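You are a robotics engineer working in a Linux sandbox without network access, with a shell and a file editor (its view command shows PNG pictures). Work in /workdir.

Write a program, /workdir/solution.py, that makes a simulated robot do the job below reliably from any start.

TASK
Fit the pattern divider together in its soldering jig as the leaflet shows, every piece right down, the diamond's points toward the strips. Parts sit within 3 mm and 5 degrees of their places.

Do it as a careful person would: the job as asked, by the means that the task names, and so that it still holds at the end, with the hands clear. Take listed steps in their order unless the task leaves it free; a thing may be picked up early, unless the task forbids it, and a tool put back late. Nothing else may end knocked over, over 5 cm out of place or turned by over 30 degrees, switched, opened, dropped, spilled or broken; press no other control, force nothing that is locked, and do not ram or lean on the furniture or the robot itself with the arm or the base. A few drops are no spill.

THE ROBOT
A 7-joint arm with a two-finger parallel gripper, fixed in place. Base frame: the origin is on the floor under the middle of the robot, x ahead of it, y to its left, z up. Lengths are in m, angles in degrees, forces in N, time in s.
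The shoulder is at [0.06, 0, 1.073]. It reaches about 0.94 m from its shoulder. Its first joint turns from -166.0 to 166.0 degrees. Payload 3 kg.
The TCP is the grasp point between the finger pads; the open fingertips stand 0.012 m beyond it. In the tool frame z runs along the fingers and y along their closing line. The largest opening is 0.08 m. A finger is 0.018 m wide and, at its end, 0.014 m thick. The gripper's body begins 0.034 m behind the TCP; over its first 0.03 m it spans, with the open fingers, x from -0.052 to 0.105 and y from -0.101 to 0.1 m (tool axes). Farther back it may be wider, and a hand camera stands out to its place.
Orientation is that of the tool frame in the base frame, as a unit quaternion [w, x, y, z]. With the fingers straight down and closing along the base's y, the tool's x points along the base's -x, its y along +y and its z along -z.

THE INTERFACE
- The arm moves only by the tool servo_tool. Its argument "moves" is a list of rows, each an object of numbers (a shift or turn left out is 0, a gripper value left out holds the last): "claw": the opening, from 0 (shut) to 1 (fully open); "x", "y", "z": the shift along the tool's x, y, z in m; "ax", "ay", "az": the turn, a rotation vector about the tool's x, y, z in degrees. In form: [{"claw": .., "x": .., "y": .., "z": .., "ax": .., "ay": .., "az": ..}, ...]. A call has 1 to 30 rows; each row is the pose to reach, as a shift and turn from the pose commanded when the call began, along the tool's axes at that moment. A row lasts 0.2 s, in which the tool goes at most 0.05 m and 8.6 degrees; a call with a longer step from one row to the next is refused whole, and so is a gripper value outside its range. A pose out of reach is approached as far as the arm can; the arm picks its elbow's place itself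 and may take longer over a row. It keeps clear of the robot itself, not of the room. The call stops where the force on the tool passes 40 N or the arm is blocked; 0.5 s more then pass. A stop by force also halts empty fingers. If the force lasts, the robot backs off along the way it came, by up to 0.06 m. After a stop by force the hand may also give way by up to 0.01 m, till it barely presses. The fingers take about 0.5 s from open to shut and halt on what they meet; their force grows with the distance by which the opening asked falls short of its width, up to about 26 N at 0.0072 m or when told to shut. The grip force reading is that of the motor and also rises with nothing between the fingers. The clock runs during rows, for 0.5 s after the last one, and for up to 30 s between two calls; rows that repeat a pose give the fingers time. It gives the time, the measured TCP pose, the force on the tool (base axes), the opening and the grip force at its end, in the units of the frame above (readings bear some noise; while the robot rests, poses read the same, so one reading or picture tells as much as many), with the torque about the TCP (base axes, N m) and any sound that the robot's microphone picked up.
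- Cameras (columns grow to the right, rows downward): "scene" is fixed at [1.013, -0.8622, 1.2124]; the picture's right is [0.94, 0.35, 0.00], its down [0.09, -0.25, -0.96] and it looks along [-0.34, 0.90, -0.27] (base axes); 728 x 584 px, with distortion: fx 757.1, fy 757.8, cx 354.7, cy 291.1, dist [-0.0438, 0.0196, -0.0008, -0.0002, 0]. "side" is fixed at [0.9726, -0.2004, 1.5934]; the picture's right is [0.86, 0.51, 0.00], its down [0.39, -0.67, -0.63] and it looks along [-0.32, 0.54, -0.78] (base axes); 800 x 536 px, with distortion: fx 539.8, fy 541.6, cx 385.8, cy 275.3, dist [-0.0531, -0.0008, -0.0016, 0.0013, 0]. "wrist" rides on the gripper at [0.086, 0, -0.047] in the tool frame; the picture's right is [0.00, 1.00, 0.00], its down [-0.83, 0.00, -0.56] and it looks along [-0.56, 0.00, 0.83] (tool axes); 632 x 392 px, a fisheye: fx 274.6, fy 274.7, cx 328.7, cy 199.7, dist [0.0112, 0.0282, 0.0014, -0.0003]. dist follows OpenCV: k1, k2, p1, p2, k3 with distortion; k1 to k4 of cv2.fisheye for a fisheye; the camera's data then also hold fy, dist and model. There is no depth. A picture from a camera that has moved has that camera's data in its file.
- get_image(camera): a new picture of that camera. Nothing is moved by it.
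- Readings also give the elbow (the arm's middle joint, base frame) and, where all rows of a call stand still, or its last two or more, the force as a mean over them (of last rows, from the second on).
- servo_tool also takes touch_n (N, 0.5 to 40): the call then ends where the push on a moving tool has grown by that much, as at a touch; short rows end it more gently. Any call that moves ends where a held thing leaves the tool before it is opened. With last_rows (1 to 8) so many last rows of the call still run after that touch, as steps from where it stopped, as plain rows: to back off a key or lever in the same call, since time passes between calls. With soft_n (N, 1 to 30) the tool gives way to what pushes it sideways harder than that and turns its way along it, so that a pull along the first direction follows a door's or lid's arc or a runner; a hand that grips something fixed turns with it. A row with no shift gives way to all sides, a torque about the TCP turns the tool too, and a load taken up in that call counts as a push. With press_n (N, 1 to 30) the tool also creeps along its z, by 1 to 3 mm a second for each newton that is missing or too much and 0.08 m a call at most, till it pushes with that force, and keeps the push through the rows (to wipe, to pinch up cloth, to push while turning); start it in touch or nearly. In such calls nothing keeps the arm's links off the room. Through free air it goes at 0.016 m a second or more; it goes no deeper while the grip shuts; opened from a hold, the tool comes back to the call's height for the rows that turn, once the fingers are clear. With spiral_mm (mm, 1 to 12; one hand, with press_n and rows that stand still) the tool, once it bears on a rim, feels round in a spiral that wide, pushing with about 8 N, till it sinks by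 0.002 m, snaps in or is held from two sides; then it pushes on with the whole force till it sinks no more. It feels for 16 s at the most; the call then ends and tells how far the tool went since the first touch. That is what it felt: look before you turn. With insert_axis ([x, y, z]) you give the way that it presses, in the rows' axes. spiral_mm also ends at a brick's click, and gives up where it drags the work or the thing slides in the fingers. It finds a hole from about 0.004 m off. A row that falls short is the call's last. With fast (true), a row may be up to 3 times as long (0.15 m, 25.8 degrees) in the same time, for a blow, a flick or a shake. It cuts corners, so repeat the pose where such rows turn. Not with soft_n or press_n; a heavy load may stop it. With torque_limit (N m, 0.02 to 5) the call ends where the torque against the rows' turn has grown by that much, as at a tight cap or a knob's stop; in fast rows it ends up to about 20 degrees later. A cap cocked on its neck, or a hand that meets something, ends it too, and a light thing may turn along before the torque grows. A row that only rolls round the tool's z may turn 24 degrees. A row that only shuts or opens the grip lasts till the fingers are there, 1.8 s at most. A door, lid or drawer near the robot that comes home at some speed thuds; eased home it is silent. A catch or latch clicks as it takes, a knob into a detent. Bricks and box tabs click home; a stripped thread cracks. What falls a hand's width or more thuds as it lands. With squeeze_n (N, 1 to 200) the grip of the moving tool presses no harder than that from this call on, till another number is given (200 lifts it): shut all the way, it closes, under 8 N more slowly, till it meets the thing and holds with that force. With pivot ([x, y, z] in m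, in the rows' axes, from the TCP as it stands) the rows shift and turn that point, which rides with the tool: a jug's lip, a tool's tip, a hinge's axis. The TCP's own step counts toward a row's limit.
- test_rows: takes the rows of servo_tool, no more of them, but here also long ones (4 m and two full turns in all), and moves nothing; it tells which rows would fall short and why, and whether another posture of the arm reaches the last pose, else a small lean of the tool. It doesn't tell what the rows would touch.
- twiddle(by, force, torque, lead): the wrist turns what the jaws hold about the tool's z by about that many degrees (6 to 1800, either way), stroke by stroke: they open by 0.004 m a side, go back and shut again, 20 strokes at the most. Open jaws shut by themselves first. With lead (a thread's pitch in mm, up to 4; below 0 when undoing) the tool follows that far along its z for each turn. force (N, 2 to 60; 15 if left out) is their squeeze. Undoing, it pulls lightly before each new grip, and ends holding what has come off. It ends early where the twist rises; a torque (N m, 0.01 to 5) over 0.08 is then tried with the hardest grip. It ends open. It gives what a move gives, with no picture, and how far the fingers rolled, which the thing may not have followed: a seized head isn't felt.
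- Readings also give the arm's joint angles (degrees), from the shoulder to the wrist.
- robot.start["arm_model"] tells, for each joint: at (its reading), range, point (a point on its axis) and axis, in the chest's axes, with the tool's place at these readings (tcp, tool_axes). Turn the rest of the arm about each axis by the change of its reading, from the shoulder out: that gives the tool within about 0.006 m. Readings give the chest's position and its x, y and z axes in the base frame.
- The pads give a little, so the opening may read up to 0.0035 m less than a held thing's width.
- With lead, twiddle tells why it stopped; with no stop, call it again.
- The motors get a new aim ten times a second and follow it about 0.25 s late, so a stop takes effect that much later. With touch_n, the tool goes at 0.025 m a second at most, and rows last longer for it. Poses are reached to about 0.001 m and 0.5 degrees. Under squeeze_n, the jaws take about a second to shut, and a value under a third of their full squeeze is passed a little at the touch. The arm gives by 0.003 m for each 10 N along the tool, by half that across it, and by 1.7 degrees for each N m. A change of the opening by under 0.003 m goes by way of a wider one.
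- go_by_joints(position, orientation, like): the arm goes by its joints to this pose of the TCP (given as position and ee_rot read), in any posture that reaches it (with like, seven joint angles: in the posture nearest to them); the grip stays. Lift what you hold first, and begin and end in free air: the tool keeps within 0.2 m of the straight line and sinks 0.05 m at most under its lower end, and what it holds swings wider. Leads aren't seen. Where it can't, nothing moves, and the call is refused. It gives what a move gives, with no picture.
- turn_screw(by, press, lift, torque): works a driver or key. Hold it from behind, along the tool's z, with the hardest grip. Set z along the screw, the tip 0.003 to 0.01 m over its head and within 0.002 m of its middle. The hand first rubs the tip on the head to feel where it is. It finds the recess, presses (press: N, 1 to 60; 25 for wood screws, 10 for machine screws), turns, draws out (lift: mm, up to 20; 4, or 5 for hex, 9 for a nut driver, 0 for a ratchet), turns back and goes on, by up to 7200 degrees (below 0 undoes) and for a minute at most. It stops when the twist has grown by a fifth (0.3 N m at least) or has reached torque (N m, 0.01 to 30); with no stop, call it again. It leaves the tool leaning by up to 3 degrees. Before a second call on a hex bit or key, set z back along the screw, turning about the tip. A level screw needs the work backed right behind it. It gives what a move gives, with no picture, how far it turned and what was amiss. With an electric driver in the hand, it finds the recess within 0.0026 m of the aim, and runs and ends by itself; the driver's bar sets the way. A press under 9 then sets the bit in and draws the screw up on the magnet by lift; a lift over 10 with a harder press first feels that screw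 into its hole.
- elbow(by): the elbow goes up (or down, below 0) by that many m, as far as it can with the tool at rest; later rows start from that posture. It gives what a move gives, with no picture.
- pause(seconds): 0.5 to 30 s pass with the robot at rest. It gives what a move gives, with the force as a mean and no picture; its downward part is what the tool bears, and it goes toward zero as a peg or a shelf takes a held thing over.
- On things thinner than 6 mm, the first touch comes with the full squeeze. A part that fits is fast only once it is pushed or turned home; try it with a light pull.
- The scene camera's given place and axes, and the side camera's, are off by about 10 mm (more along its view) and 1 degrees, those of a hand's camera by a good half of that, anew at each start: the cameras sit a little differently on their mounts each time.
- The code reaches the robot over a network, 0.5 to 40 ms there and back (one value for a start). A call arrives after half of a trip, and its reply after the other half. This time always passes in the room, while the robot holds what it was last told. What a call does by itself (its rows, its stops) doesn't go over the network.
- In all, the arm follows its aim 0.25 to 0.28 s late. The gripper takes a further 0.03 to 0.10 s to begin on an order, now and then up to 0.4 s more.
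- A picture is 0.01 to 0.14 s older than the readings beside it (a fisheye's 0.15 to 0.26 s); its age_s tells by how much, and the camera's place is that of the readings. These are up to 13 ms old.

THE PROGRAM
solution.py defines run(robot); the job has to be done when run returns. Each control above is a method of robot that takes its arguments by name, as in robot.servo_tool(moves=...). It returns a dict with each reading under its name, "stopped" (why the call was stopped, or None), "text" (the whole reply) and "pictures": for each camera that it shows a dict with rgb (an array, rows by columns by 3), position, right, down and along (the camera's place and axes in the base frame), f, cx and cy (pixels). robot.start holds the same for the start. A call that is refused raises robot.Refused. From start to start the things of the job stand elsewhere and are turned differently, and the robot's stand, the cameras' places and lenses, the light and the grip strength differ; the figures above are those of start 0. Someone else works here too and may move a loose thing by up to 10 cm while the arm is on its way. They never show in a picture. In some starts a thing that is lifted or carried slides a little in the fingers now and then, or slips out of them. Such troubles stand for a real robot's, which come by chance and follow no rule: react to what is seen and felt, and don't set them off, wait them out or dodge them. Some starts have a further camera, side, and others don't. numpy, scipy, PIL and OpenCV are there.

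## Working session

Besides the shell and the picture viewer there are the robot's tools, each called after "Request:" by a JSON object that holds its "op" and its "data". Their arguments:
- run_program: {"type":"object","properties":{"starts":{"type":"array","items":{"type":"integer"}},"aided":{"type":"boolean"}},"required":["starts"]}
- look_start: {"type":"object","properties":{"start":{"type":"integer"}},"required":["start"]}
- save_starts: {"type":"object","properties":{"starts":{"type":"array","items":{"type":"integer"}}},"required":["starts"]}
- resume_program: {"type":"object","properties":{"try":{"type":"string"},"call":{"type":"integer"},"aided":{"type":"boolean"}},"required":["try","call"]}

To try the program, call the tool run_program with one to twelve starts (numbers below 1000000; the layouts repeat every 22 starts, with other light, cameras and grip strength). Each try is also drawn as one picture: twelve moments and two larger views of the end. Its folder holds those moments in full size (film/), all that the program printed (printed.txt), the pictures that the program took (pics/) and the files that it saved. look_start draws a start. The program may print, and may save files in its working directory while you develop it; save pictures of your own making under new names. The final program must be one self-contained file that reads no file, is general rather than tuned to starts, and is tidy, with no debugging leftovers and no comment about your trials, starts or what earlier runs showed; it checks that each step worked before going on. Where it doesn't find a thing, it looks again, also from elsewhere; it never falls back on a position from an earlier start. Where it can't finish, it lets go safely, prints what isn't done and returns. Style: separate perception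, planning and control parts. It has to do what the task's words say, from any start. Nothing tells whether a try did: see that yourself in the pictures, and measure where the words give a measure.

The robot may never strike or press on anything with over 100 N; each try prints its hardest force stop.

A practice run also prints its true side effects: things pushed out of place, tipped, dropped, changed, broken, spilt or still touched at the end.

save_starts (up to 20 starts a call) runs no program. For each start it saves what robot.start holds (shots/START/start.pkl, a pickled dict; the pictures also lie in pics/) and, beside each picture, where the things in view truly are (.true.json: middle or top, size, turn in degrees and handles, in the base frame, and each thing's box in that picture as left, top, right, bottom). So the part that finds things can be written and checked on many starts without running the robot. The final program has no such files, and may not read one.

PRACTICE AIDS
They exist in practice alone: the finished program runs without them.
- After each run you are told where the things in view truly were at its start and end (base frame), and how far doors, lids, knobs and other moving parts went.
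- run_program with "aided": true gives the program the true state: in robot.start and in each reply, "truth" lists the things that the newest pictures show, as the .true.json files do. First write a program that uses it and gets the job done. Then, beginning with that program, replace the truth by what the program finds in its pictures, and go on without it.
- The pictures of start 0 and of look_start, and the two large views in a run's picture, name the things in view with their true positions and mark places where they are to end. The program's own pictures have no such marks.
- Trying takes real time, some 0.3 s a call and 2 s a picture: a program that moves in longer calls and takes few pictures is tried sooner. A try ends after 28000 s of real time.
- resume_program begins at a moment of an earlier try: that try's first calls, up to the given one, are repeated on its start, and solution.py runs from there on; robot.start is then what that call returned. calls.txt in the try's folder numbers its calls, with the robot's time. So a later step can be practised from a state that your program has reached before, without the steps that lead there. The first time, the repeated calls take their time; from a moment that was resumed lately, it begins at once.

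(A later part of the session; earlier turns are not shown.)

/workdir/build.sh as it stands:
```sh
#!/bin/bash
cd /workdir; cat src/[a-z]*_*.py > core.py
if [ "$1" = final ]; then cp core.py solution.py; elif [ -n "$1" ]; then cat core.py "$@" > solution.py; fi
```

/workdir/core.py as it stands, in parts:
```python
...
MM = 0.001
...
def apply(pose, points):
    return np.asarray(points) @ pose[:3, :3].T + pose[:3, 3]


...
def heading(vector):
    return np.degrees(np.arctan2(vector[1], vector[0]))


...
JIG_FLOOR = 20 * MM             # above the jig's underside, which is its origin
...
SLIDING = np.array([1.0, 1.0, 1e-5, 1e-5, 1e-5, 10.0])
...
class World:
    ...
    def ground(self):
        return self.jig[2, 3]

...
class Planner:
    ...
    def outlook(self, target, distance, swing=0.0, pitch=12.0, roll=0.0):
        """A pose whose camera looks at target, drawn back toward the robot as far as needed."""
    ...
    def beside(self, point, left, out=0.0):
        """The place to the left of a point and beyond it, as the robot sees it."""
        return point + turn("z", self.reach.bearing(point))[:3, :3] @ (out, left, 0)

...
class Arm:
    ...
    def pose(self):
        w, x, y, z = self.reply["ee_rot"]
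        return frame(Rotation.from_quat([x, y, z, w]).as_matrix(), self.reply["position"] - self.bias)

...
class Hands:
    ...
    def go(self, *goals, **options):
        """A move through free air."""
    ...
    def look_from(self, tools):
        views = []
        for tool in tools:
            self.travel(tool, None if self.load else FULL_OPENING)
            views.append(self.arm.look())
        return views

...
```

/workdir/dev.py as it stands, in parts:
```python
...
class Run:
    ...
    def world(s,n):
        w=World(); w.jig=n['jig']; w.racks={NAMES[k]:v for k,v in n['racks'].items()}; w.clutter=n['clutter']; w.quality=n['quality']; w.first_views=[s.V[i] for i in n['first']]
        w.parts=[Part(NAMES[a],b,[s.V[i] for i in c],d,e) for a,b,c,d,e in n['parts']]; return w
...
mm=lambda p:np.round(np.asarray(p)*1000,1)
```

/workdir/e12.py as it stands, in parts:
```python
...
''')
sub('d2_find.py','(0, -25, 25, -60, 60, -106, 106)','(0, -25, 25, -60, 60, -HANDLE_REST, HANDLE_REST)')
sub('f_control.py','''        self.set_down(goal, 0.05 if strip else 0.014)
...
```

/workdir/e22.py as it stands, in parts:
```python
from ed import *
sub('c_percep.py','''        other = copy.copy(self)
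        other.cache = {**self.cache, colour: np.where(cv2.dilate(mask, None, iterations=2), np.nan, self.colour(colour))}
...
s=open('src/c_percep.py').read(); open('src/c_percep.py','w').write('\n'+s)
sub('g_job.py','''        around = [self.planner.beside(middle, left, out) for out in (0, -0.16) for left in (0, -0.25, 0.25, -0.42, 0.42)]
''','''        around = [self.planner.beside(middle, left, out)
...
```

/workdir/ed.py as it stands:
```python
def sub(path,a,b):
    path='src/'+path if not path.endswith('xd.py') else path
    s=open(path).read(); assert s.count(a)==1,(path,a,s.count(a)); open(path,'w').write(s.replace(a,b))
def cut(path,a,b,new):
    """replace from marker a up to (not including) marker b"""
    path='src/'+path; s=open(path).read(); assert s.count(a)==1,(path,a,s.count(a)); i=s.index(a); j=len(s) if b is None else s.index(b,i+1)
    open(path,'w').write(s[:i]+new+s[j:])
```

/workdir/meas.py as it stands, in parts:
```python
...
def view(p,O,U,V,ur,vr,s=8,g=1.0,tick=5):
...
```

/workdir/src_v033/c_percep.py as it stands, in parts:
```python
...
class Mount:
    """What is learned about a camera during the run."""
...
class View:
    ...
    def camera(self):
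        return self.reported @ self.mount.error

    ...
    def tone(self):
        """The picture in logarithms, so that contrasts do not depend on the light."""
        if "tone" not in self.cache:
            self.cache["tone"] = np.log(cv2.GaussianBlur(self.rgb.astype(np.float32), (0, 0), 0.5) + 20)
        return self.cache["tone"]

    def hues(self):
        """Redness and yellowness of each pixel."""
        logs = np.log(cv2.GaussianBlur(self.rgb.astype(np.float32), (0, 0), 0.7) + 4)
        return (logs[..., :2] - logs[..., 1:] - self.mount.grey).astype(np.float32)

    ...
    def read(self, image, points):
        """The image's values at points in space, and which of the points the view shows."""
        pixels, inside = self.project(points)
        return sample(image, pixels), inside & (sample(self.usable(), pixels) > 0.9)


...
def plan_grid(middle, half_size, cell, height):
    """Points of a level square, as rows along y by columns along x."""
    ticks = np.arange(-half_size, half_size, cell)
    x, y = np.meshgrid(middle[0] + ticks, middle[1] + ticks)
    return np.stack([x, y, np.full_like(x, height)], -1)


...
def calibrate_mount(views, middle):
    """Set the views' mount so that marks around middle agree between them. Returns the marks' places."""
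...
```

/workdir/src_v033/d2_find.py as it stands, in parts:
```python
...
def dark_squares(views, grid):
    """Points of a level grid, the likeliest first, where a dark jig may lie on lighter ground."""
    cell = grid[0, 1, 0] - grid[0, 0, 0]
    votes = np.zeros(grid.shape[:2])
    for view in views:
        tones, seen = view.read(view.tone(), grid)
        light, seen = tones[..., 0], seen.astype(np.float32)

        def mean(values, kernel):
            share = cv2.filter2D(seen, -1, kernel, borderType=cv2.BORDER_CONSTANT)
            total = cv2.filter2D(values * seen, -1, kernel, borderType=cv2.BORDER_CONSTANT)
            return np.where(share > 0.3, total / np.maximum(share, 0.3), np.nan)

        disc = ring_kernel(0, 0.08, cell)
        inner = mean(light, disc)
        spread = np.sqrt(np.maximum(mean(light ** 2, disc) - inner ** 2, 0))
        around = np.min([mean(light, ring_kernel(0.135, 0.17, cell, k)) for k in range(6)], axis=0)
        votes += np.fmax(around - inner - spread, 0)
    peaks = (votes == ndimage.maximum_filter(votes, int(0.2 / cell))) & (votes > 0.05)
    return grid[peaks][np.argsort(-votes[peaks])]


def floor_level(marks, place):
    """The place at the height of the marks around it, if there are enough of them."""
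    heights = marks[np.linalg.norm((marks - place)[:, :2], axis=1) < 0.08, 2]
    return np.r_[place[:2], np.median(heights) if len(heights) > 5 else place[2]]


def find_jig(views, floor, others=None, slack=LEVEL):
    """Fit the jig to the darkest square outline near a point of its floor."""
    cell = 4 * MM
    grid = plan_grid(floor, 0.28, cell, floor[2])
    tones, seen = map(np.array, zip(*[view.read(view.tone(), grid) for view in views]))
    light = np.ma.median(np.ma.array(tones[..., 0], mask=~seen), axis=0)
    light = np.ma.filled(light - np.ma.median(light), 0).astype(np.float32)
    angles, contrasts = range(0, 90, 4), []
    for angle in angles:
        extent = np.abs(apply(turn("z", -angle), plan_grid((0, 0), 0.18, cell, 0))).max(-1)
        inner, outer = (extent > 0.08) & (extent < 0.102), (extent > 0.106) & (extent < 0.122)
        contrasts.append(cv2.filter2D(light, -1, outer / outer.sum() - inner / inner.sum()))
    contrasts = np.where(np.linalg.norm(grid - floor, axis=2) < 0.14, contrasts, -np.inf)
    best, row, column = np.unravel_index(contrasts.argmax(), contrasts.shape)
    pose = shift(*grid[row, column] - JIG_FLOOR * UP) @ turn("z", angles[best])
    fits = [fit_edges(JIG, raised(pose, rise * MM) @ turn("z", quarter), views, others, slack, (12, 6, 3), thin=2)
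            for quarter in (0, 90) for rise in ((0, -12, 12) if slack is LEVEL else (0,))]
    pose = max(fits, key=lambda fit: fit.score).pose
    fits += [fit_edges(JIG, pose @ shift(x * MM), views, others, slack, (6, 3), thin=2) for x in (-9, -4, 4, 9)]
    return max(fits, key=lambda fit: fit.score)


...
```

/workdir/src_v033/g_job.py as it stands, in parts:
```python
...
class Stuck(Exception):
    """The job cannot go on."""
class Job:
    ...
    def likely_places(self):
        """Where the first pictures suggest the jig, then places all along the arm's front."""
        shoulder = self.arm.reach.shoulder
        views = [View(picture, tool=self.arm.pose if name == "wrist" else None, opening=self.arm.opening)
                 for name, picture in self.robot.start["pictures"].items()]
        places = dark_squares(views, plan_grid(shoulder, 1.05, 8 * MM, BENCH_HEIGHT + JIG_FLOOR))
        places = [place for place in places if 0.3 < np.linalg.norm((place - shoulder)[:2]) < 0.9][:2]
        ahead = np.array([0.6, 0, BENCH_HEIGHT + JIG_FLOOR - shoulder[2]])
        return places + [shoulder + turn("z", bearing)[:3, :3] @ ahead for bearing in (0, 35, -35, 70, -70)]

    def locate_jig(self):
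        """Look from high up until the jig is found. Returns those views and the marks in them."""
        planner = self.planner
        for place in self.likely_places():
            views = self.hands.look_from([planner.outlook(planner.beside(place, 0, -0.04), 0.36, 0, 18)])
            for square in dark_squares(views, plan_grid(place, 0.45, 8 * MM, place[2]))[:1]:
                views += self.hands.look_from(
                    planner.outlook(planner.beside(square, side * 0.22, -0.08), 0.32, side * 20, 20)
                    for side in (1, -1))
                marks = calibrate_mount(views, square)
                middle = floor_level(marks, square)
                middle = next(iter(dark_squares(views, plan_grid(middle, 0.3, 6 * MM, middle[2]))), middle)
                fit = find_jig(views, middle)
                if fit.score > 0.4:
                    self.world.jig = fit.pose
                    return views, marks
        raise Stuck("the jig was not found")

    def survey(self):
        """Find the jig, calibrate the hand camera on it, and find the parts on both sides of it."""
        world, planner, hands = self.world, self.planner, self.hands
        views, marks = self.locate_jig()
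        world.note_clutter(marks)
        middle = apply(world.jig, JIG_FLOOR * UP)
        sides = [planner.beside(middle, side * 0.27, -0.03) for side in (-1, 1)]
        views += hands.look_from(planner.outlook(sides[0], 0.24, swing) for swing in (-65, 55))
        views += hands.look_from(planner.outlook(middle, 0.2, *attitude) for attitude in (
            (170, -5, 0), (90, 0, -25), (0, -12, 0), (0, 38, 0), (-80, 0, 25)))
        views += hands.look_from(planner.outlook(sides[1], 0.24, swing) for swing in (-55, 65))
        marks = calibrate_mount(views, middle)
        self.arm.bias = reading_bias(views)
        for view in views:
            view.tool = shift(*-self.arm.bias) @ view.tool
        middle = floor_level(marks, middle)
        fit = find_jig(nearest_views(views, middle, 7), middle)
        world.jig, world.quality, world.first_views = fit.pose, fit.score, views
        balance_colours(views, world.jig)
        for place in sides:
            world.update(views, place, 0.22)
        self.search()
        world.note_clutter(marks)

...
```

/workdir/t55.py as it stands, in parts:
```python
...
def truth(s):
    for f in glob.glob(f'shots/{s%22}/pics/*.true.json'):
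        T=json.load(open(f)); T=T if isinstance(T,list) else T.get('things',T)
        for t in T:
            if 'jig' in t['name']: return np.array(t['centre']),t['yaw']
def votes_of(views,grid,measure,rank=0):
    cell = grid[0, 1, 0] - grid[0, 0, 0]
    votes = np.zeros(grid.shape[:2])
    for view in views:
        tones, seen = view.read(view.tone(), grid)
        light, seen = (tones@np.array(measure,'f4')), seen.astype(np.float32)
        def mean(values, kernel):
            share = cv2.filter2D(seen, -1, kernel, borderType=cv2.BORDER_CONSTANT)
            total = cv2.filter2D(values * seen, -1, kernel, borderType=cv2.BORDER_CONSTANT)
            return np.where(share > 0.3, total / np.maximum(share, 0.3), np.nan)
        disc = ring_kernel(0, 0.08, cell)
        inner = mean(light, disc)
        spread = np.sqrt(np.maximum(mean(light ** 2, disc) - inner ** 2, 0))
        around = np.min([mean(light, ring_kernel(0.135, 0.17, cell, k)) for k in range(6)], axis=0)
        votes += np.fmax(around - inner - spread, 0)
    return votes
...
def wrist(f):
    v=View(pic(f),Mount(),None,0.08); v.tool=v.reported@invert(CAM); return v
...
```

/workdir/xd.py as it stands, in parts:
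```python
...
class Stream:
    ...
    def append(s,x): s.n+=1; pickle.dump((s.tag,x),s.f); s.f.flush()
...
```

```bash
cd /workdir && cat > e30.py <<'E'
from ed import *
sub('c_percep.py','''    def hues(self):
        """Redness''','''    def warmth(self):
        """A picture that is low on dark grey things, and high on light or warm ones even in shadow."""
        return self.tone() @ np.float32([3, 0, -2])

    def hues(self):
        """Redness''')
sub('d2_find.py','where a dark jig may lie on lighter ground.','where a dark grey jig may lie on warmer ground.')
sub('d2_find.py','''        tones, seen = view.read(view.tone(), grid)
        light, seen = tones[..., 0], seen.astype(np.float32)
''','''        light, seen = view.read(view.warmth(), grid)
        seen = seen.astype(np.float32)
''')
sub('d2_find.py','& (votes > 0.05)','& (votes > 0.2)')
sub('d2_find.py','''    tones, seen = map(np.array, zip(*[view.read(view.tone(), grid) for view in views]))
    light = np.ma.median(np.ma.array(tones[..., 0], mask=~seen), axis=0)
''','''    lights, seen = map(np.array, zip(*[view.read(view.warmth(), grid) for view in views]))
    light = np.ma.median(np.ma.array(lights, mask=~seen), axis=0)
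''')
cut('g_job.py','    def locate_jig(self):','    def survey(self):','''    def look_for_jig(self, place):
        """Look at a place from high up. If the jig is there, returns the views and the marks in them."""
        planner = self.planner
        views = self.hands.look_from([planner.outlook(planner.beside(place, 0, -0.04), 0.36, 0, 18)])
        for square in dark_squares(views, plan_grid(place, 0.45, 8 * MM, place[2]))[:1]:
            views += self.hands.look_from(
                planner.outlook(planner.beside(square, side * 0.22, -0.08), 0.32, side * 20, 20) for side in (1, -1))
            marks = calibrate_mount(views, square)
            middle = floor_level(marks, square)
            middle = next(iter(dark_squares(views, plan_grid(middle, 0.3, 6 * MM, middle[2]))), middle)
            fit = find_jig(views, middle)
            if fit.score > 0.4:
                self.world.jig = fit.pose
                return views, marks
        return None

    def locate_jig(self):
        """Try place after place until the jig is found, and turn back from those that are barred."""
        for place in self.likely_places():
            start = self.arm.pose
            try:
                found = self.look_for_jig(place)
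            except Mishap as trouble:
                print(f"Mishap: {trouble}.")
                self.hands.go(start, stride=0.02)
            else:
                if found:
                    return found
        raise Stuck("the jig was not found")

''')
sub('g_job.py','then places all along the arm\'s front.','then places along the arm\'s front.')
sub('g_job.py','(0, 35, -35, 70, -70)','(0, 25, -25, 45, -45)')
E
cat ed.py; python3 e30.py && ./build.sh && grep -n "def survey" -B3 -A3 src/g_job.py; grep -n "find_jig\|dark_squares" src/*.py
cat > t57.py <<'E'
# first three looks -> jig fit, new code
from t55 import *
from multiprocessing import Pool
def work(d):
    F=sorted(glob.glob(d+'/pics/*_wrist.png')); s=int(d.split('start')[-1])
    if len(F)<4 or not F[1].endswith('003_wrist.png') or d[5:8] in ('010','011','014','015','019','020','022','023','024','027','028','030'): return
    F=F[1:4]
    if s==108: F=[f'{d}/pics/{n}_wrist.png' for n in ('007','011','024')]
    if s==40: F=sorted(glob.glob(d+'/pics/*_wrist.png'))[5:8]
    J,yaw=truth(s); m=Mount(); V=[wrist(f) for f in F]
    for v in V: v.mount=m
    sq=dark_squares(V[:1],plan_grid(J+(.03,.02,0),.45,8*MM,.77))
    if not len(sq): print(d,'NO SQUARE'); return
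    marks=calibrate_mount(V,sq[0]); mid=floor_level(marks,sq[0])
    mid=next(iter(dark_squares(V,plan_grid(mid,.3,6*MM,mid[2]))),mid)
    fit=find_jig(V,mid)
    print(d[5:],len(sq),'%.2f'%fit.score,mm(fit.pose[:3,3]-J+(0,0,.016)),round((heading(fit.pose[:3,0])-yaw+90)%180-90,1),flush=True)
if __name__=='__main__':
    for n in ('003','007','011','014','019','024'):
        v=wrist(f'runs/034_start108/pics/{n}_wrist.png'); c=v.eye+v.camera[:3,2]*.36
        print(n,dark_squares([v],plan_grid(c,.45,8*MM,.77)))
    with Pool(2) as P: P.map(work,sorted(glob.glob('runs/0[1-3]*_start*')),1)
E
time python3 t57.py
```

```text
def sub(path,a,b):
    path='src/'+path if not path.endswith('xd.py') else path
    s=open(path).read(); assert s.count(a)==1,(path,a,s.count(a)); open(path,'w').write(s.replace(a,b))
def cut(path,a,b,new):
    """replace from marker a up to (not including) marker b"""
    path='src/'+path; s=open(path).read(); assert s.count(a)==1,(path,a,s.count(a)); i=s.index(a); j=len(s) if b is None else s.index(b,i+1)
    open(path,'w').write(s[:i]+new+s[j:])
59-                    return found
60-        raise Stuck("the jig was not found")
61-
62:    def survey(self):
63-        """Find the jig, calibrate the hand camera on it, and find the parts on both sides of it."""
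64-        world, planner, hands = self.world, self.planner, self.hands
65-        views, marks = self.locate_jig()
src/d2_find.py:12:def dark_squares(views, grid):
src/d2_find.py:40:def find_jig(views, floor, others=None, slack=LEVEL):
src/d3_world.py:163:            pose = min(variants(JIG, find_jig(views, floor, None, SLIDING).pose),
src/g_job.py:27:        places = dark_squares(views, plan_grid(shoulder, 1.05, 8 * MM, BENCH_HEIGHT + JIG_FLOOR))
src/g_job.py:36:        for square in dark_squares(views, plan_grid(place, 0.45, 8 * MM, place[2]))[:1]:
src/g_job.py:41:            middle = next(iter(dark_squares(views, plan_grid(middle, 0.3, 6 * MM, middle[2]))), middle)
src/g_job.py:42:            fit = find_jig(views, middle)
src/g_job.py:78:        fit = find_jig(nearest_views(views, middle, 7), middle)
003 []
007 [[0.57  0.396 0.77 ]]
011 []
014 [[0.569 0.401 0.77 ]]
019 []
024 [[0.567 0.423 0.77 ]]
012_start0 1 0.73 [ 0.1 -1.1 -0.4] -0.2
012_start3 1 0.61 [ 0.3  0.5 -8.7] 0.1
013_start1 1 0.70 [0.8 1.5 9.5] 0.3
013_start2 1 0.75 [ 2.3 -1.7  4.5] -0.1
013_start4 1 0.79 [-0.1  0.7 -1.1] 0.6
013_start5 1 0.71 [ -0.1  -0.8 -10.1] -0.0
013_start6 1 0.66 [-0.6 -0.1  0.5] -0.2
013_start7 1 0.74 [ -2.6  -0.1 -18.5] 0.1
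013_start8 1 0.77 [-2.8  1.5  2.7] 0.8
013_start9 1 0.77 [ 1.4 -0.9 -0.5] 0.2
016_start10 1 0.77 [ 2.7 -2.5 -7.9] -0.3
016_start5 1 0.72 [ -0.3  -0.8 -10. ] -0.1
016_start6 1 0.66 [ 0.2 -1.2 -0.3] -0.4
016_start7 1 0.75 [-0.5 -1.6 -0. ] -0.2
017_start7 1 0.74 [ -2.   -0.8 -22.5] -0.0
018_start12 1 0.80 [-1.1 -0.  -5.5] -0.2
018_start13 1 0.77 [ 1.3 -0.6 -4. ] -0.1
021_start14 1 0.72 [ -1.2   0.8 -23.4] 0.1
021_start19 1 0.75 [ 1.9 -1.8  4.3] -0.5
021_start20 1 0.74 [ 0.8 -0.7 -7.4] 0.2
021_start21 1 0.72 [-0.4 -2.6 -3.4] -0.0
025_start22 1 0.73 [ 1.3 -1.8 -3.2] -0.2
025_start23 1 0.70 [ 2.7  0.4 12. ] -0.3
025_start25 1 0.67 [-0.1 -0.6 -5.5] -0.0
025_start27 1 0.75 [ 1.8 -1.  -4.3] -0.2
025_start29 1 0.65 [ -1.5   0.7 -10.4] 0.1
025_start30 1 0.73 [-0.3 -0.6  0.9] 0.5
025_start31 1 0.65 [-1.9  2.6  1.2] 0.6
025_start32 1 0.72 [-0.5  3.6  1.3] 0.3
025_start33 1 0.68 [-0.2  1.7  0.5] 0.5
026_start27 1 0.76 [0.4 2.  3.2] 0.3
026_start29 1 0.66 [-0.9  1.3 -7.7] 0.1
026_start34 1 0.77 [-0.4 -2.2 -8.1] -0.5
026_start35 1 0.77 [ 2.8 -0.2 15.4] -0.2
026_start37 1 0.69 [2.6 0.6 4.3] -0.2
026_start38 1 0.75 [ 0.9  2.7 -0.1] -0.3
026_start39 1 0.71 [2.3 0.2 8.6] 0.0
029_start40 1 0.81 [-1.6  0.4  5. ] -0.1
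029_start41 1 0.75 [-1.8 -0.3  1.8] -0.0
029_start42 1 0.79 [-2.5  1.4 -8.1] 0.5
029_start44 1 0.78 [ 0.1 -0.8  3.6] -0.1
029_start45 1 0.66 [ 0.4 -0.1  2.9] 0.0
031_start48 1 0.60 [-1.5 -3.2 -8. ] 0.4
031_start46 1 0.72 [ 0.5 -1.2 -0.9] -0.2
031_start49 1 0.78 [-0.4  2.6  0.5] 0.2
031_start52 1 0.71 [-0.3  1.2  7.8] 0.4
031_start53 1 0.76 [-1.   1.6 -4.2] 0.3
032_start54 1 0.75 [ 2.2  0.7 18.5] 0.1
032_start55 1 0.68 [ 0.5  2.4 -2.1] 0.2
032_start56 1 0.69 [ 0.5 -0.7  0.8] -0.2
032_start58 1 0.74 [1.3 0.1 6.7] 0.0
032_start57 1 0.74 [0.5 0.8 0.9] 0.1
032_start59 1 0.67 [ 0.4 -0.7 -4.6] -0.1
032_start60 1 0.73 [1.1 1.4 0.7] -0.5
032_start61 1 0.65 [ 3.6 -0.6  1.6] -0.3
033_start100 1 0.79 [ 0.1 -0.8  2.4] -0.4
033_start101 1 0.72 [ 0.6  1.3 10.5] 0.2
033_start103 1 0.72 [ 0.9 -1.8 -5.1] -0.2
033_start104 1 0.72 [-0.2  1.3  0.6] -0.1
034_start106 1 0.76 [ -1.6   0.1 -11.1] 0.1
034_start107 1 0.70 [-1.1  0.5  5.8] -0.2
034_start108 1 0.76 [ 4.4 -2.3 -6.3] -0.1
034_start109 1 0.71 [-2.1 -0.4  4.1] 0.1
034_start110 1 0.63 [ 0.8 -0.9  1.1] -0.3
034_start111 1 0.75 [-0.8  0.9  1.2] 0.2
real	1m5.990s
user	1m51.643s
sys	0m16.588s
```

```bash
cd /workdir && sed -n 150,180p src/d3_world.py; cat > t58.py <<'E'
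# find_jig on a filled jig (last review of logged runs)
from dev import *
import glob
from multiprocessing import Pool
def work(name):
    R=Run(name); U=[n for n in R.snaps if n['what']=='update' and len(n['views'])==4 and np.linalg.norm((n['middle']-n['jig'][:3,3])[:2])<.02]
    out=[]
    for n in U[-1:]+U[1:2]:
        V=[R.V[i] for i in n['views']]; J=n['jig']
        f=find_jig(V,apply(J,(.04,-.05,JIG_FLOOR)),None,SLIDING)
        out.append('%.2f %s %.1f'%(f.score,mm(f.pose[:3,3]-J[:3,3]),(heading(f.pose[:3,0])-heading(J[:3,0])+90)%180-90))
    print(name,out,flush=True)
if __name__=='__main__':
    names=[d[5:] for pat in ('021','026') for d in sorted(glob.glob(f'runs/{pat}_*'))]
    with Pool(2,maxtasksperchild=1) as P: P.map(work,names,1)
E
time python3 t58.py
```

```text
        self.jig = pose

    def jig_in_place(self, view, held):
        """Whether one view shows the jig where it is thought to be."""
        fit = fit_edges(JIG, self.jig, [view], Boxes.union([self.boxes(JIG), held]), FLAT, (10, 5, 3))
        distance, angle = separation(fit.pose, self.jig)
        return fit.score > 0.75 * self.quality and distance < 1.6 * MM and angle < 0.8

    def follow_jig(self, views):
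        """Find the jig anew in several views. False if they do not show it."""
        others, floor = self.boxes(JIG), apply(self.jig, JIG_FLOOR * UP)
        fit = fit_edges(JIG, self.jig, views, others, FLAT, (5, 3))
        if fit.score < 0.9 * self.quality:
            pose = min(variants(JIG, find_jig(views, floor, None, SLIDING).pose),
                       key=lambda variant: separation(variant, self.jig)[1])
            rival = fit_edges(JIG, pose, views, others.placed(pose @ invert(self.jig)), FLAT, (5, 3))
            fit = rival if rival.score > fit.score + 0.05 else fit
        distance, angle = separation(fit.pose, self.jig)
        if fit.score > 0.7 * self.quality and (distance > MM or angle > 0.5):
            self.move_jig(fit.pose)
        return fit.score > 0.7 * self.quality

    def follow_racks(self, views):
        """Correct the racks' poses, should the board have been shifted."""
        for shape, rack in self.racks.items():
            near, others = nearest_views(views, rack[:3, 3]), self.boxes(RACK)
            if len(near) > 2 and np.linalg.norm(near[2].eye - rack[:3, 3]) < 0.3:
                fit = fit_edges(RACK, rack, near, others, FLAT, (5, 3))
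                if not self.convincing(fit, 0.86, 0.8, 0):
                    starts = [rack @ shift(x * MM, y * MM) for x in (-7, 0, 7) for y in range(-21, 22, 7)]
                    fit = max((fit_edges(RACK, start, near, others, FLAT, (5, 3)) for start in starts),
021_start14 ['0.62 [ 0.3 -0.1  0. ] -0.0', '0.57 [0.1 0.1 0. ] -0.0']
021_start15 ['0.66 [-0.3 -0.3 -0. ] -0.0', '0.64 [-0.2 -0.   0. ] 0.0']
021_start17 ['0.61 [0.6 0.3 0. ] -0.1', '0.59 [ 0.5  0.3 -0. ] -0.1']
021_start18 ['0.62 [ 0.3  0.  -0. ] -0.1', '0.56 [ 0.1 -0.   0. ] 0.0']
021_start19 ['0.65 [0.1 0.2 0. ] -0.0', '0.63 [-0.1  0.1  0. ] -0.1']
021_start20 ['0.63 [-0.2 -0.1 -0. ] -0.0', '0.60 [-0.1 -0.3  0. ] 0.0']
021_start21 ['0.64 [ 0.2 -0.1  0. ] 0.0', '0.57 [ 0.1 -0.   0. ] -0.0']
026_start27 ['0.64 [ 0.3 -0.3 -0. ] -0.1', '0.59 [ 0.2 -0.   0. ] 0.0']
026_start29 ['0.62 [ 0. -0.  0.] 0.0', '0.59 [-0.2  0.   0. ] 0.1']
026_start34 ['0.68 [-0.2 -0.2  0. ] -0.0', '0.62 [ 0.1 -0.1  0. ] -0.0']
026_start35 ['0.62 [0.2 0.3 0. ] -0.0', '0.68 [0.1 0.4 0. ] -0.0']
026_start36 ['0.68 [0.1 0.  0. ] -0.1', '0.60 [0.  0.2 0. ] -0.0']
026_start37 ['0.65 [-0.2 -0.2  0. ] 0.0', '0.59 [-0.3 -0.   0. ] 0.1']
026_start38 ['0.65 [-0.   0.1 -0. ] -0.0', '0.61 [-0.2  0.   0. ] 0.1']
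026_start39 ['0.63 [0.5 0.6 0. ] -0.1', '0.59 [0.4 0.7 0. ] -0.1']
real	0m8.432s
user	0m12.936s
sys	0m1.918s
```

```bash
cd /workdir && ./build.sh final && cp -r src src_v035 && awk 'length>120' solution.py | wc -l && python3 -c "import solution"
```

```text
0
```

Request:
{"op": "run_program", "data": {"starts": [108,511,514,519,112,113]}}

```text
start 108: the program ran to its end; ended at 634 s after 435 calls; force stops 0; side effects: none; picture: runs/037_start108/film.png
truly, at the start (base frame, m): soldering jig middle [0.58, 0.414, 0.765], turned -138.0 degrees; long brass strip middle [0.513, 0.682, 0.762], turned -45.0 degrees; tinned cross strip middle [0.753, 0.35, 0.762], turned 45.0 degrees; copper ring middle [0.286, 0.62, 0.762], turned -35.0 degrees; long brass strip middle [0.483, 0.653, 0.762], turned -45.0 degrees; tinned cross strip middle [0.783, 0.32, 0.762], turned 45.0 degrees; copper ring middle [0.339, 0.554, 0.762], turned -53.0 degrees; long brass strip middle [0.453, 0.623, 0.762], turned -45.0 degrees; tinned cross strip middle [0.812, 0.291, 0.762], turned 45.0 degrees; copper ring middle [0.426, 0.472, 0.762], turned -45.0 degrees; long brass strip middle [0.424, 0.593, 0.762], turned -45.0 degrees; tinned cross strip middle [0.842, 0.261, 0.762], turned 45.0 degrees; copper ring middle [0.63, 0.211, 0.762], turned -168.0 degrees; copper diamond middle [0.771, 0.161, 0.762], turned -13.0 degrees; bridge handle middle [0.918, 0.114, 0.757], turned 137.0 degrees; divider board middle [0.601, 0.417, 0.75], turned -45.0 degrees
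truly, at the end (base frame, m): soldering jig middle [0.58, 0.415, 0.765], turned -138.0 degrees; long brass strip middle [0.529, 0.47, 0.782], turned -138.0 degrees; tinned cross strip middle [0.635, 0.465, 0.782], turned 132.0 degrees; copper ring middle [0.509, 0.417, 0.782], turned -67.0 degrees; long brass strip middle [0.563, 0.433, 0.782], turned -138.0 degrees; tinned cross strip middle [0.598, 0.431, 0.782], turned 132.0 degrees; copper ring middle [0.577, 0.345, 0.782], turned -85.0 degrees; long brass strip middle [0.597, 0.396, 0.782], turned -138.0 degrees; tinned cross strip middle [0.561, 0.398, 0.782], turned 132.0 degrees; copper ring middle [0.651, 0.411, 0.782], turned -51.0 degrees; long brass strip middle [0.631, 0.359, 0.782], turned -138.0 degrees; tinned cross strip middle [0.524, 0.364, 0.782], turned 133.0 degrees; copper ring middle [0.583, 0.486, 0.782], turned -143.0 degrees; copper diamond middle [0.58, 0.415, 0.782], turned -3.0 degrees; bridge handle middle [0.58, 0.415, 0.817], turned 43.0 degrees; divider board middle [0.601, 0.417, 0.75], turned -45.0 degrees
Mishap: the handle is not in the fingers.
The divider is fitted together.

start 511: the program ran to its end; ended at 508 s after 349 calls; force stops 0; side effects: none; picture: runs/037_start511/film.png
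truly, at the start (base frame, m): soldering jig middle [0.608, 0.424, 0.765], turned -45.0 degrees; long brass strip middle [0.513, 0.682, 0.762], turned -45.0 degrees; tinned cross strip middle [0.753, 0.35, 0.762], turned 45.0 degrees; copper ring middle [0.223, 0.571, 0.758], turned -102.0 degrees; long brass strip middle [0.483, 0.653, 0.762], turned -45.0 degrees; tinned cross strip middle [0.783, 0.32, 0.762], turned 45.0 degrees; copper ring middle [0.335, 0.529, 0.762], turned -112.0 degrees; long brass strip middle [0.453, 0.623, 0.762], turned -45.0 degrees; tinned cross strip middle [0.812, 0.291, 0.762], turned 45.0 degrees; copper ring middle [0.353, 0.417, 0.758], turned 108.0 degrees; long brass strip middle [0.424, 0.593, 0.762], turned -45.0 degrees; tinned cross strip middle [0.842, 0.261, 0.762], turned 45.0 degrees; copper ring middle [0.625, 0.185, 0.762], turned 75.0 degrees; copper diamond middle [0.722, 0.193, 0.762], turned -106.0 degrees; bridge handle middle [0.811, 0.104, 0.776], turned -19.0 degrees
truly, at the end (base frame, m): soldering jig middle [0.608, 0.424, 0.765], turned -45.0 degrees; long brass strip middle [0.555, 0.371, 0.782], turned -45.0 degrees; tinned cross strip middle [0.555, 0.477, 0.782], turned 45.0 degrees; copper ring middle [0.538, 0.425, 0.782], turned 169.0 degrees; long brass strip middle [0.59, 0.407, 0.782], turned -45.0 degrees; tinned cross strip middle [0.59, 0.442, 0.782], turned 45.0 degrees; copper ring middle [0.609, 0.495, 0.782], turned -127.0 degrees; long brass strip middle [0.626, 0.442, 0.782], turned -45.0 degrees; tinned cross strip middle [0.626, 0.407, 0.782], turned 45.0 degrees; copper ring middle [0.608, 0.353, 0.782], turned 123.0 degrees; long brass strip middle [0.662, 0.477, 0.782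], turned -45.0 degrees; tinned cross strip middle [0.662, 0.371, 0.782], turned 45.0 degrees; copper ring middle [0.679, 0.424, 0.782], turned 90.0 degrees; copper diamond middle [0.608, 0.425, 0.782], turned -90.0 degrees; bridge handle middle [0.608, 0.425, 0.817], turned -45.0 degrees; divider board middle [0.601, 0.417, 0.75], turned -45.0 degrees
The divider is fitted together.

start 514: the program ran to its end; ended at 534 s after 359 calls; force stops 0; side effects: none; picture: runs/037_start514/film.png
truly, at the start (base frame, m): soldering jig middle [0.581, 0.353, 0.765], turned 37.0 degrees; long brass strip middle [0.513, 0.612, 0.762], turned -45.0 degrees; tinned cross strip middle [0.753, 0.279, 0.762], turned 45.0 degrees; copper ring middle [0.25, 0.499, 0.762], turned -170.0 degrees; long brass strip middle [0.483, 0.582, 0.762], turned -45.0 degrees; tinned cross strip middle [0.783, 0.25, 0.762], turned 45.0 degrees; copper ring middle [0.381, 0.465, 0.762], turned -150.0 degrees; long brass strip middle [0.453, 0.552, 0.762], turned -45.0 degrees; tinned cross strip middle [0.812, 0.22, 0.762], turned 45.0 degrees; copper ring middle [0.343, 0.353, 0.758], turned 26.0 degrees; long brass strip middle [0.424, 0.523, 0.762], turned -45.0 degrees; tinned cross strip middle [0.842, 0.19, 0.762], turned 45.0 degrees; copper ring middle [0.653, 0.103, 0.762], turned 151.0 degrees; copper diamond middle [0.7, 0.052, 0.762], turned 31.0 degrees; bridge handle middle [0.885, 0.148, 0.78], turned -28.0 degrees
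truly, at the end (base frame, m): soldering jig middle [0.581, 0.353, 0.765], turned 37.0 degrees; long brass strip middle [0.536, 0.413, 0.782], turned -143.0 degrees; tinned cross strip middle [0.64, 0.399, 0.782], turned 127.0 degrees; copper ring middle [0.572, 0.284, 0.782], turned 137.0 degrees; long brass strip middle [0.566, 0.373, 0.782], turned -143.0 degrees; tinned cross strip middle [0.601, 0.369, 0.782], turned 127.0 degrees; copper ring middle [0.651, 0.344, 0.782], turned -172.0 degrees; long brass strip middle [0.596, 0.333, 0.782], turned -143.0 degrees; tinned cross strip middle [0.561, 0.338, 0.782], turned 127.0 degrees; copper ring middle [0.511, 0.362, 0.782], turned 50.0 degrees; long brass strip middle [0.627, 0.294, 0.782], turned -143.0 degrees; tinned cross strip middle [0.521, 0.308, 0.782], turned 127.0 degrees; copper ring middle [0.589, 0.424, 0.782], turned 173.0 degrees; copper diamond middle [0.581, 0.354, 0.782], turned 82.0 degrees; bridge handle middle [0.581, 0.353, 0.817], turned 37.0 degrees; divider board middle [0.601, 0.346, 0.75], turned -45.0 degrees
The divider is fitted together.

start 519: the program ran to its end; ended at 533 s after 366 calls; force stops 0; side effects: none; picture: runs/037_start519/film.png
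truly, at the start (base frame, m): soldering jig middle [0.608, 0.424, 0.765], turned -45.0 degrees; long brass strip middle [0.513, 0.682, 0.762], turned -45.0 degrees; tinned cross strip middle [0.753, 0.35, 0.762], turned 45.0 degrees; copper ring middle [0.235, 0.596, 0.758], turned 127.0 degrees; long brass strip middle [0.483, 0.653, 0.762], turned -45.0 degrees; tinned cross strip middle [0.783, 0.32, 0.762], turned 45.0 degrees; copper ring middle [0.313, 0.558, 0.762], turned -11.0 degrees; long brass strip middle [0.453, 0.623, 0.762], turned -45.0 degrees; tinned cross strip middle [0.812, 0.291, 0.762], turned 45.0 degrees; copper ring middle [0.391, 0.433, 0.762], turned 86.0 degrees; long brass strip middle [0.424, 0.593, 0.762], turned -45.0 degrees; tinned cross strip middle [0.842, 0.261, 0.762], turned 45.0 degrees; copper ring middle [0.644, 0.179, 0.762], turned 127.0 degrees; copper diamond middle [0.753, 0.173, 0.762], turned -148.0 degrees; bridge handle middle [0.906, 0.254, 0.776], turned -40.0 degrees
truly, at the end (base frame, m): soldering jig middle [0.608, 0.424, 0.765], turned -45.0 degrees; long brass strip middle [0.555, 0.372, 0.782], turned -45.0 degrees; tinned cross strip middle [0.555, 0.477, 0.782], turned 45.0 degrees; copper ring middle [0.538, 0.424, 0.782], turned 66.0 degrees; long brass strip middle [0.591, 0.407, 0.782], turned -45.0 degrees; tinned cross strip middle [0.591, 0.442, 0.782], turned 44.0 degrees; copper ring middle [0.609, 0.353, 0.782], turned -41.0 degrees; long brass strip middle [0.626, 0.442, 0.782], turned -45.0 degrees; tinned cross strip middle [0.626, 0.407, 0.782], turned 45.0 degrees; copper ring middle [0.679, 0.425, 0.782], turned 72.0 degrees; long brass strip middle [0.662, 0.477, 0.782], turned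 -45.0 degrees; tinned cross strip middle [0.662, 0.372, 0.782], turned 45.0 degrees; copper ring middle [0.609, 0.494, 0.782], turned 156.0 degrees; copper diamond middle [0.609, 0.425, 0.782], turned -90.0 degrees; bridge handle middle [0.609, 0.425, 0.817], turned -45.0 degrees; divider board middle [0.601, 0.417, 0.75], turned -45.0 degrees
The divider is fitted together.

start 112: the program ran to its end; ended at 566 s after 402 calls; force stops 0; side effects: none; picture: runs/037_start112/film.png
truly, at the start (base frame, m): soldering jig middle [0.608, 0.354, 0.765], turned -45.0 degrees; long brass strip middle [0.513, 0.612, 0.762], turned -45.0 degrees; tinned cross strip middle [0.753, 0.279, 0.762], turned 45.0 degrees; copper ring middle [0.273, 0.42, 0.758], turned -110.0 degrees; long brass strip middle [0.483, 0.582, 0.762], turned -45.0 degrees; tinned cross strip middle [0.783, 0.25, 0.762], turned 45.0 degrees; copper ring middle [0.393, 0.478, 0.762], turned -134.0 degrees; long brass strip middle [0.453, 0.552, 0.762], turned -45.0 degrees; tinned cross strip middle [0.812, 0.22, 0.762], turned 45.0 degrees; copper ring middle [0.399, 0.383, 0.762], turned -135.0 degrees; long brass strip middle [0.424, 0.523, 0.762], turned -45.0 degrees; tinned cross strip middle [0.842, 0.19, 0.762], turned 45.0 degrees; copper ring middle [0.535, 0.21, 0.762], turned 45.0 degrees; copper diamond middle [0.636, 0.057, 0.758], turned -103.0 degrees; bridge handle middle [0.767, 0.027, 0.776], turned -52.0 degrees; divider board middle [0.601, 0.346, 0.75], turned -45.0 degrees
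truly, at the end (base frame, m): soldering jig middle [0.608, 0.353, 0.765], turned -45.0 degrees; long brass strip middle [0.555, 0.3, 0.782], turned -45.0 degrees; tinned cross strip middle [0.555, 0.407, 0.782], turned 45.0 degrees; copper ring middle [0.537, 0.354, 0.782], turned -95.0 degrees; long brass strip middle [0.591, 0.336, 0.782], turned -45.0 degrees; tinned cross strip middle [0.59, 0.371, 0.782], turned 45.0 degrees; copper ring middle [0.609, 0.282, 0.782], turned -165.0 degrees; long brass strip middle [0.626, 0.371, 0.782], turned -45.0 degrees; tinned cross strip middle [0.627, 0.335, 0.782], turned 45.0 degrees; copper ring middle [0.609, 0.424, 0.782], turned -135.0 degrees; long brass strip middle [0.662, 0.406, 0.782], turned -45.0 degrees; tinned cross strip middle [0.661, 0.3, 0.782], turned 45.0 degrees; copper ring middle [0.68, 0.353, 0.782], turned 45.0 degrees; copper diamond middle [0.609, 0.354, 0.782], turned -90.0 degrees; bridge handle middle [0.608, 0.354, 0.817], turned -45.0 degrees; divider board middle [0.601, 0.346, 0.75], turned -45.0 degrees
The divider is fitted together.

start 113: the program ran to its end; ended at 630 s after 444 calls; force stops 0; side effects: none; picture: runs/037_start113/film.png
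truly, at the start (base frame, m): soldering jig middle [0.608, 0.424, 0.765], turned -45.0 degrees; long brass strip middle [0.513, 0.682, 0.762], turned -45.0 degrees; tinned cross strip middle [0.753, 0.35, 0.762], turned 45.0 degrees; copper ring middle [0.32, 0.605, 0.762], turned -10.0 degrees; long brass strip middle [0.483, 0.653, 0.762], turned -45.0 degrees; tinned cross strip middle [0.783, 0.32, 0.762], turned 45.0 degrees; copper ring middle [0.378, 0.535, 0.762], turned 118.0 degrees; long brass strip middle [0.453, 0.623, 0.762], turned -45.0 degrees; tinned cross strip middle [0.812, 0.291, 0.762], turned 45.0 degrees; copper ring middle [0.403, 0.45, 0.762], turned 31.0 degrees; long brass strip middle [0.424, 0.593, 0.762], turned -45.0 degrees; tinned cross strip middle [0.842, 0.261, 0.762], turned 45.0 degrees; copper ring middle [0.626, 0.174, 0.762], turned -38.0 degrees; copper diamond middle [0.713, 0.122, 0.762], turned -14.0 degrees; bridge handle middle [0.832, 0.175, 0.78], turned -33.0 degrees
truly, at the end (base frame, m): soldering jig middle [0.608, 0.424, 0.765], turned -45.0 degrees; long brass strip middle [0.555, 0.372, 0.782], turned -45.0 degrees; tinned cross strip middle [0.555, 0.477, 0.782], turned 45.0 degrees; copper ring middle [0.537, 0.424, 0.782], turned -26.0 degrees; long brass strip middle [0.59, 0.407, 0.782], turned -45.0 degrees; tinned cross strip middle [0.591, 0.442, 0.782], turned 45.0 degrees; copper ring middle [0.608, 0.496, 0.782], turned 102.0 degrees; long brass strip middle [0.626, 0.443, 0.782], turned -45.0 degrees; tinned cross strip middle [0.626, 0.407, 0.782], turned 45.0 degrees; copper ring middle [0.608, 0.354, 0.782], turned 2.0 degrees; long brass strip middle [0.661, 0.478, 0.782], turned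 -45.0 degrees; tinned cross strip middle [0.661, 0.372, 0.782], turned 45.0 degrees; copper ring middle [0.679, 0.424, 0.782], turned -23.0 degrees; copper diamond middle [0.607, 0.425, 0.782], turned -2.0 degrees; bridge handle middle [0.608, 0.424, 0.817], turned -45.0 degrees; divider board middle [0.601, 0.417, 0.75], turned -45.0 degrees
Mishap: the long strip is not in the fingers.
Mishap: the handle is not in the fingers.
The divider is fitted together.
```

```bash
cd /workdir; cmp solution.py runs/037_start108/solution.py && echo same
```

```text
same
```

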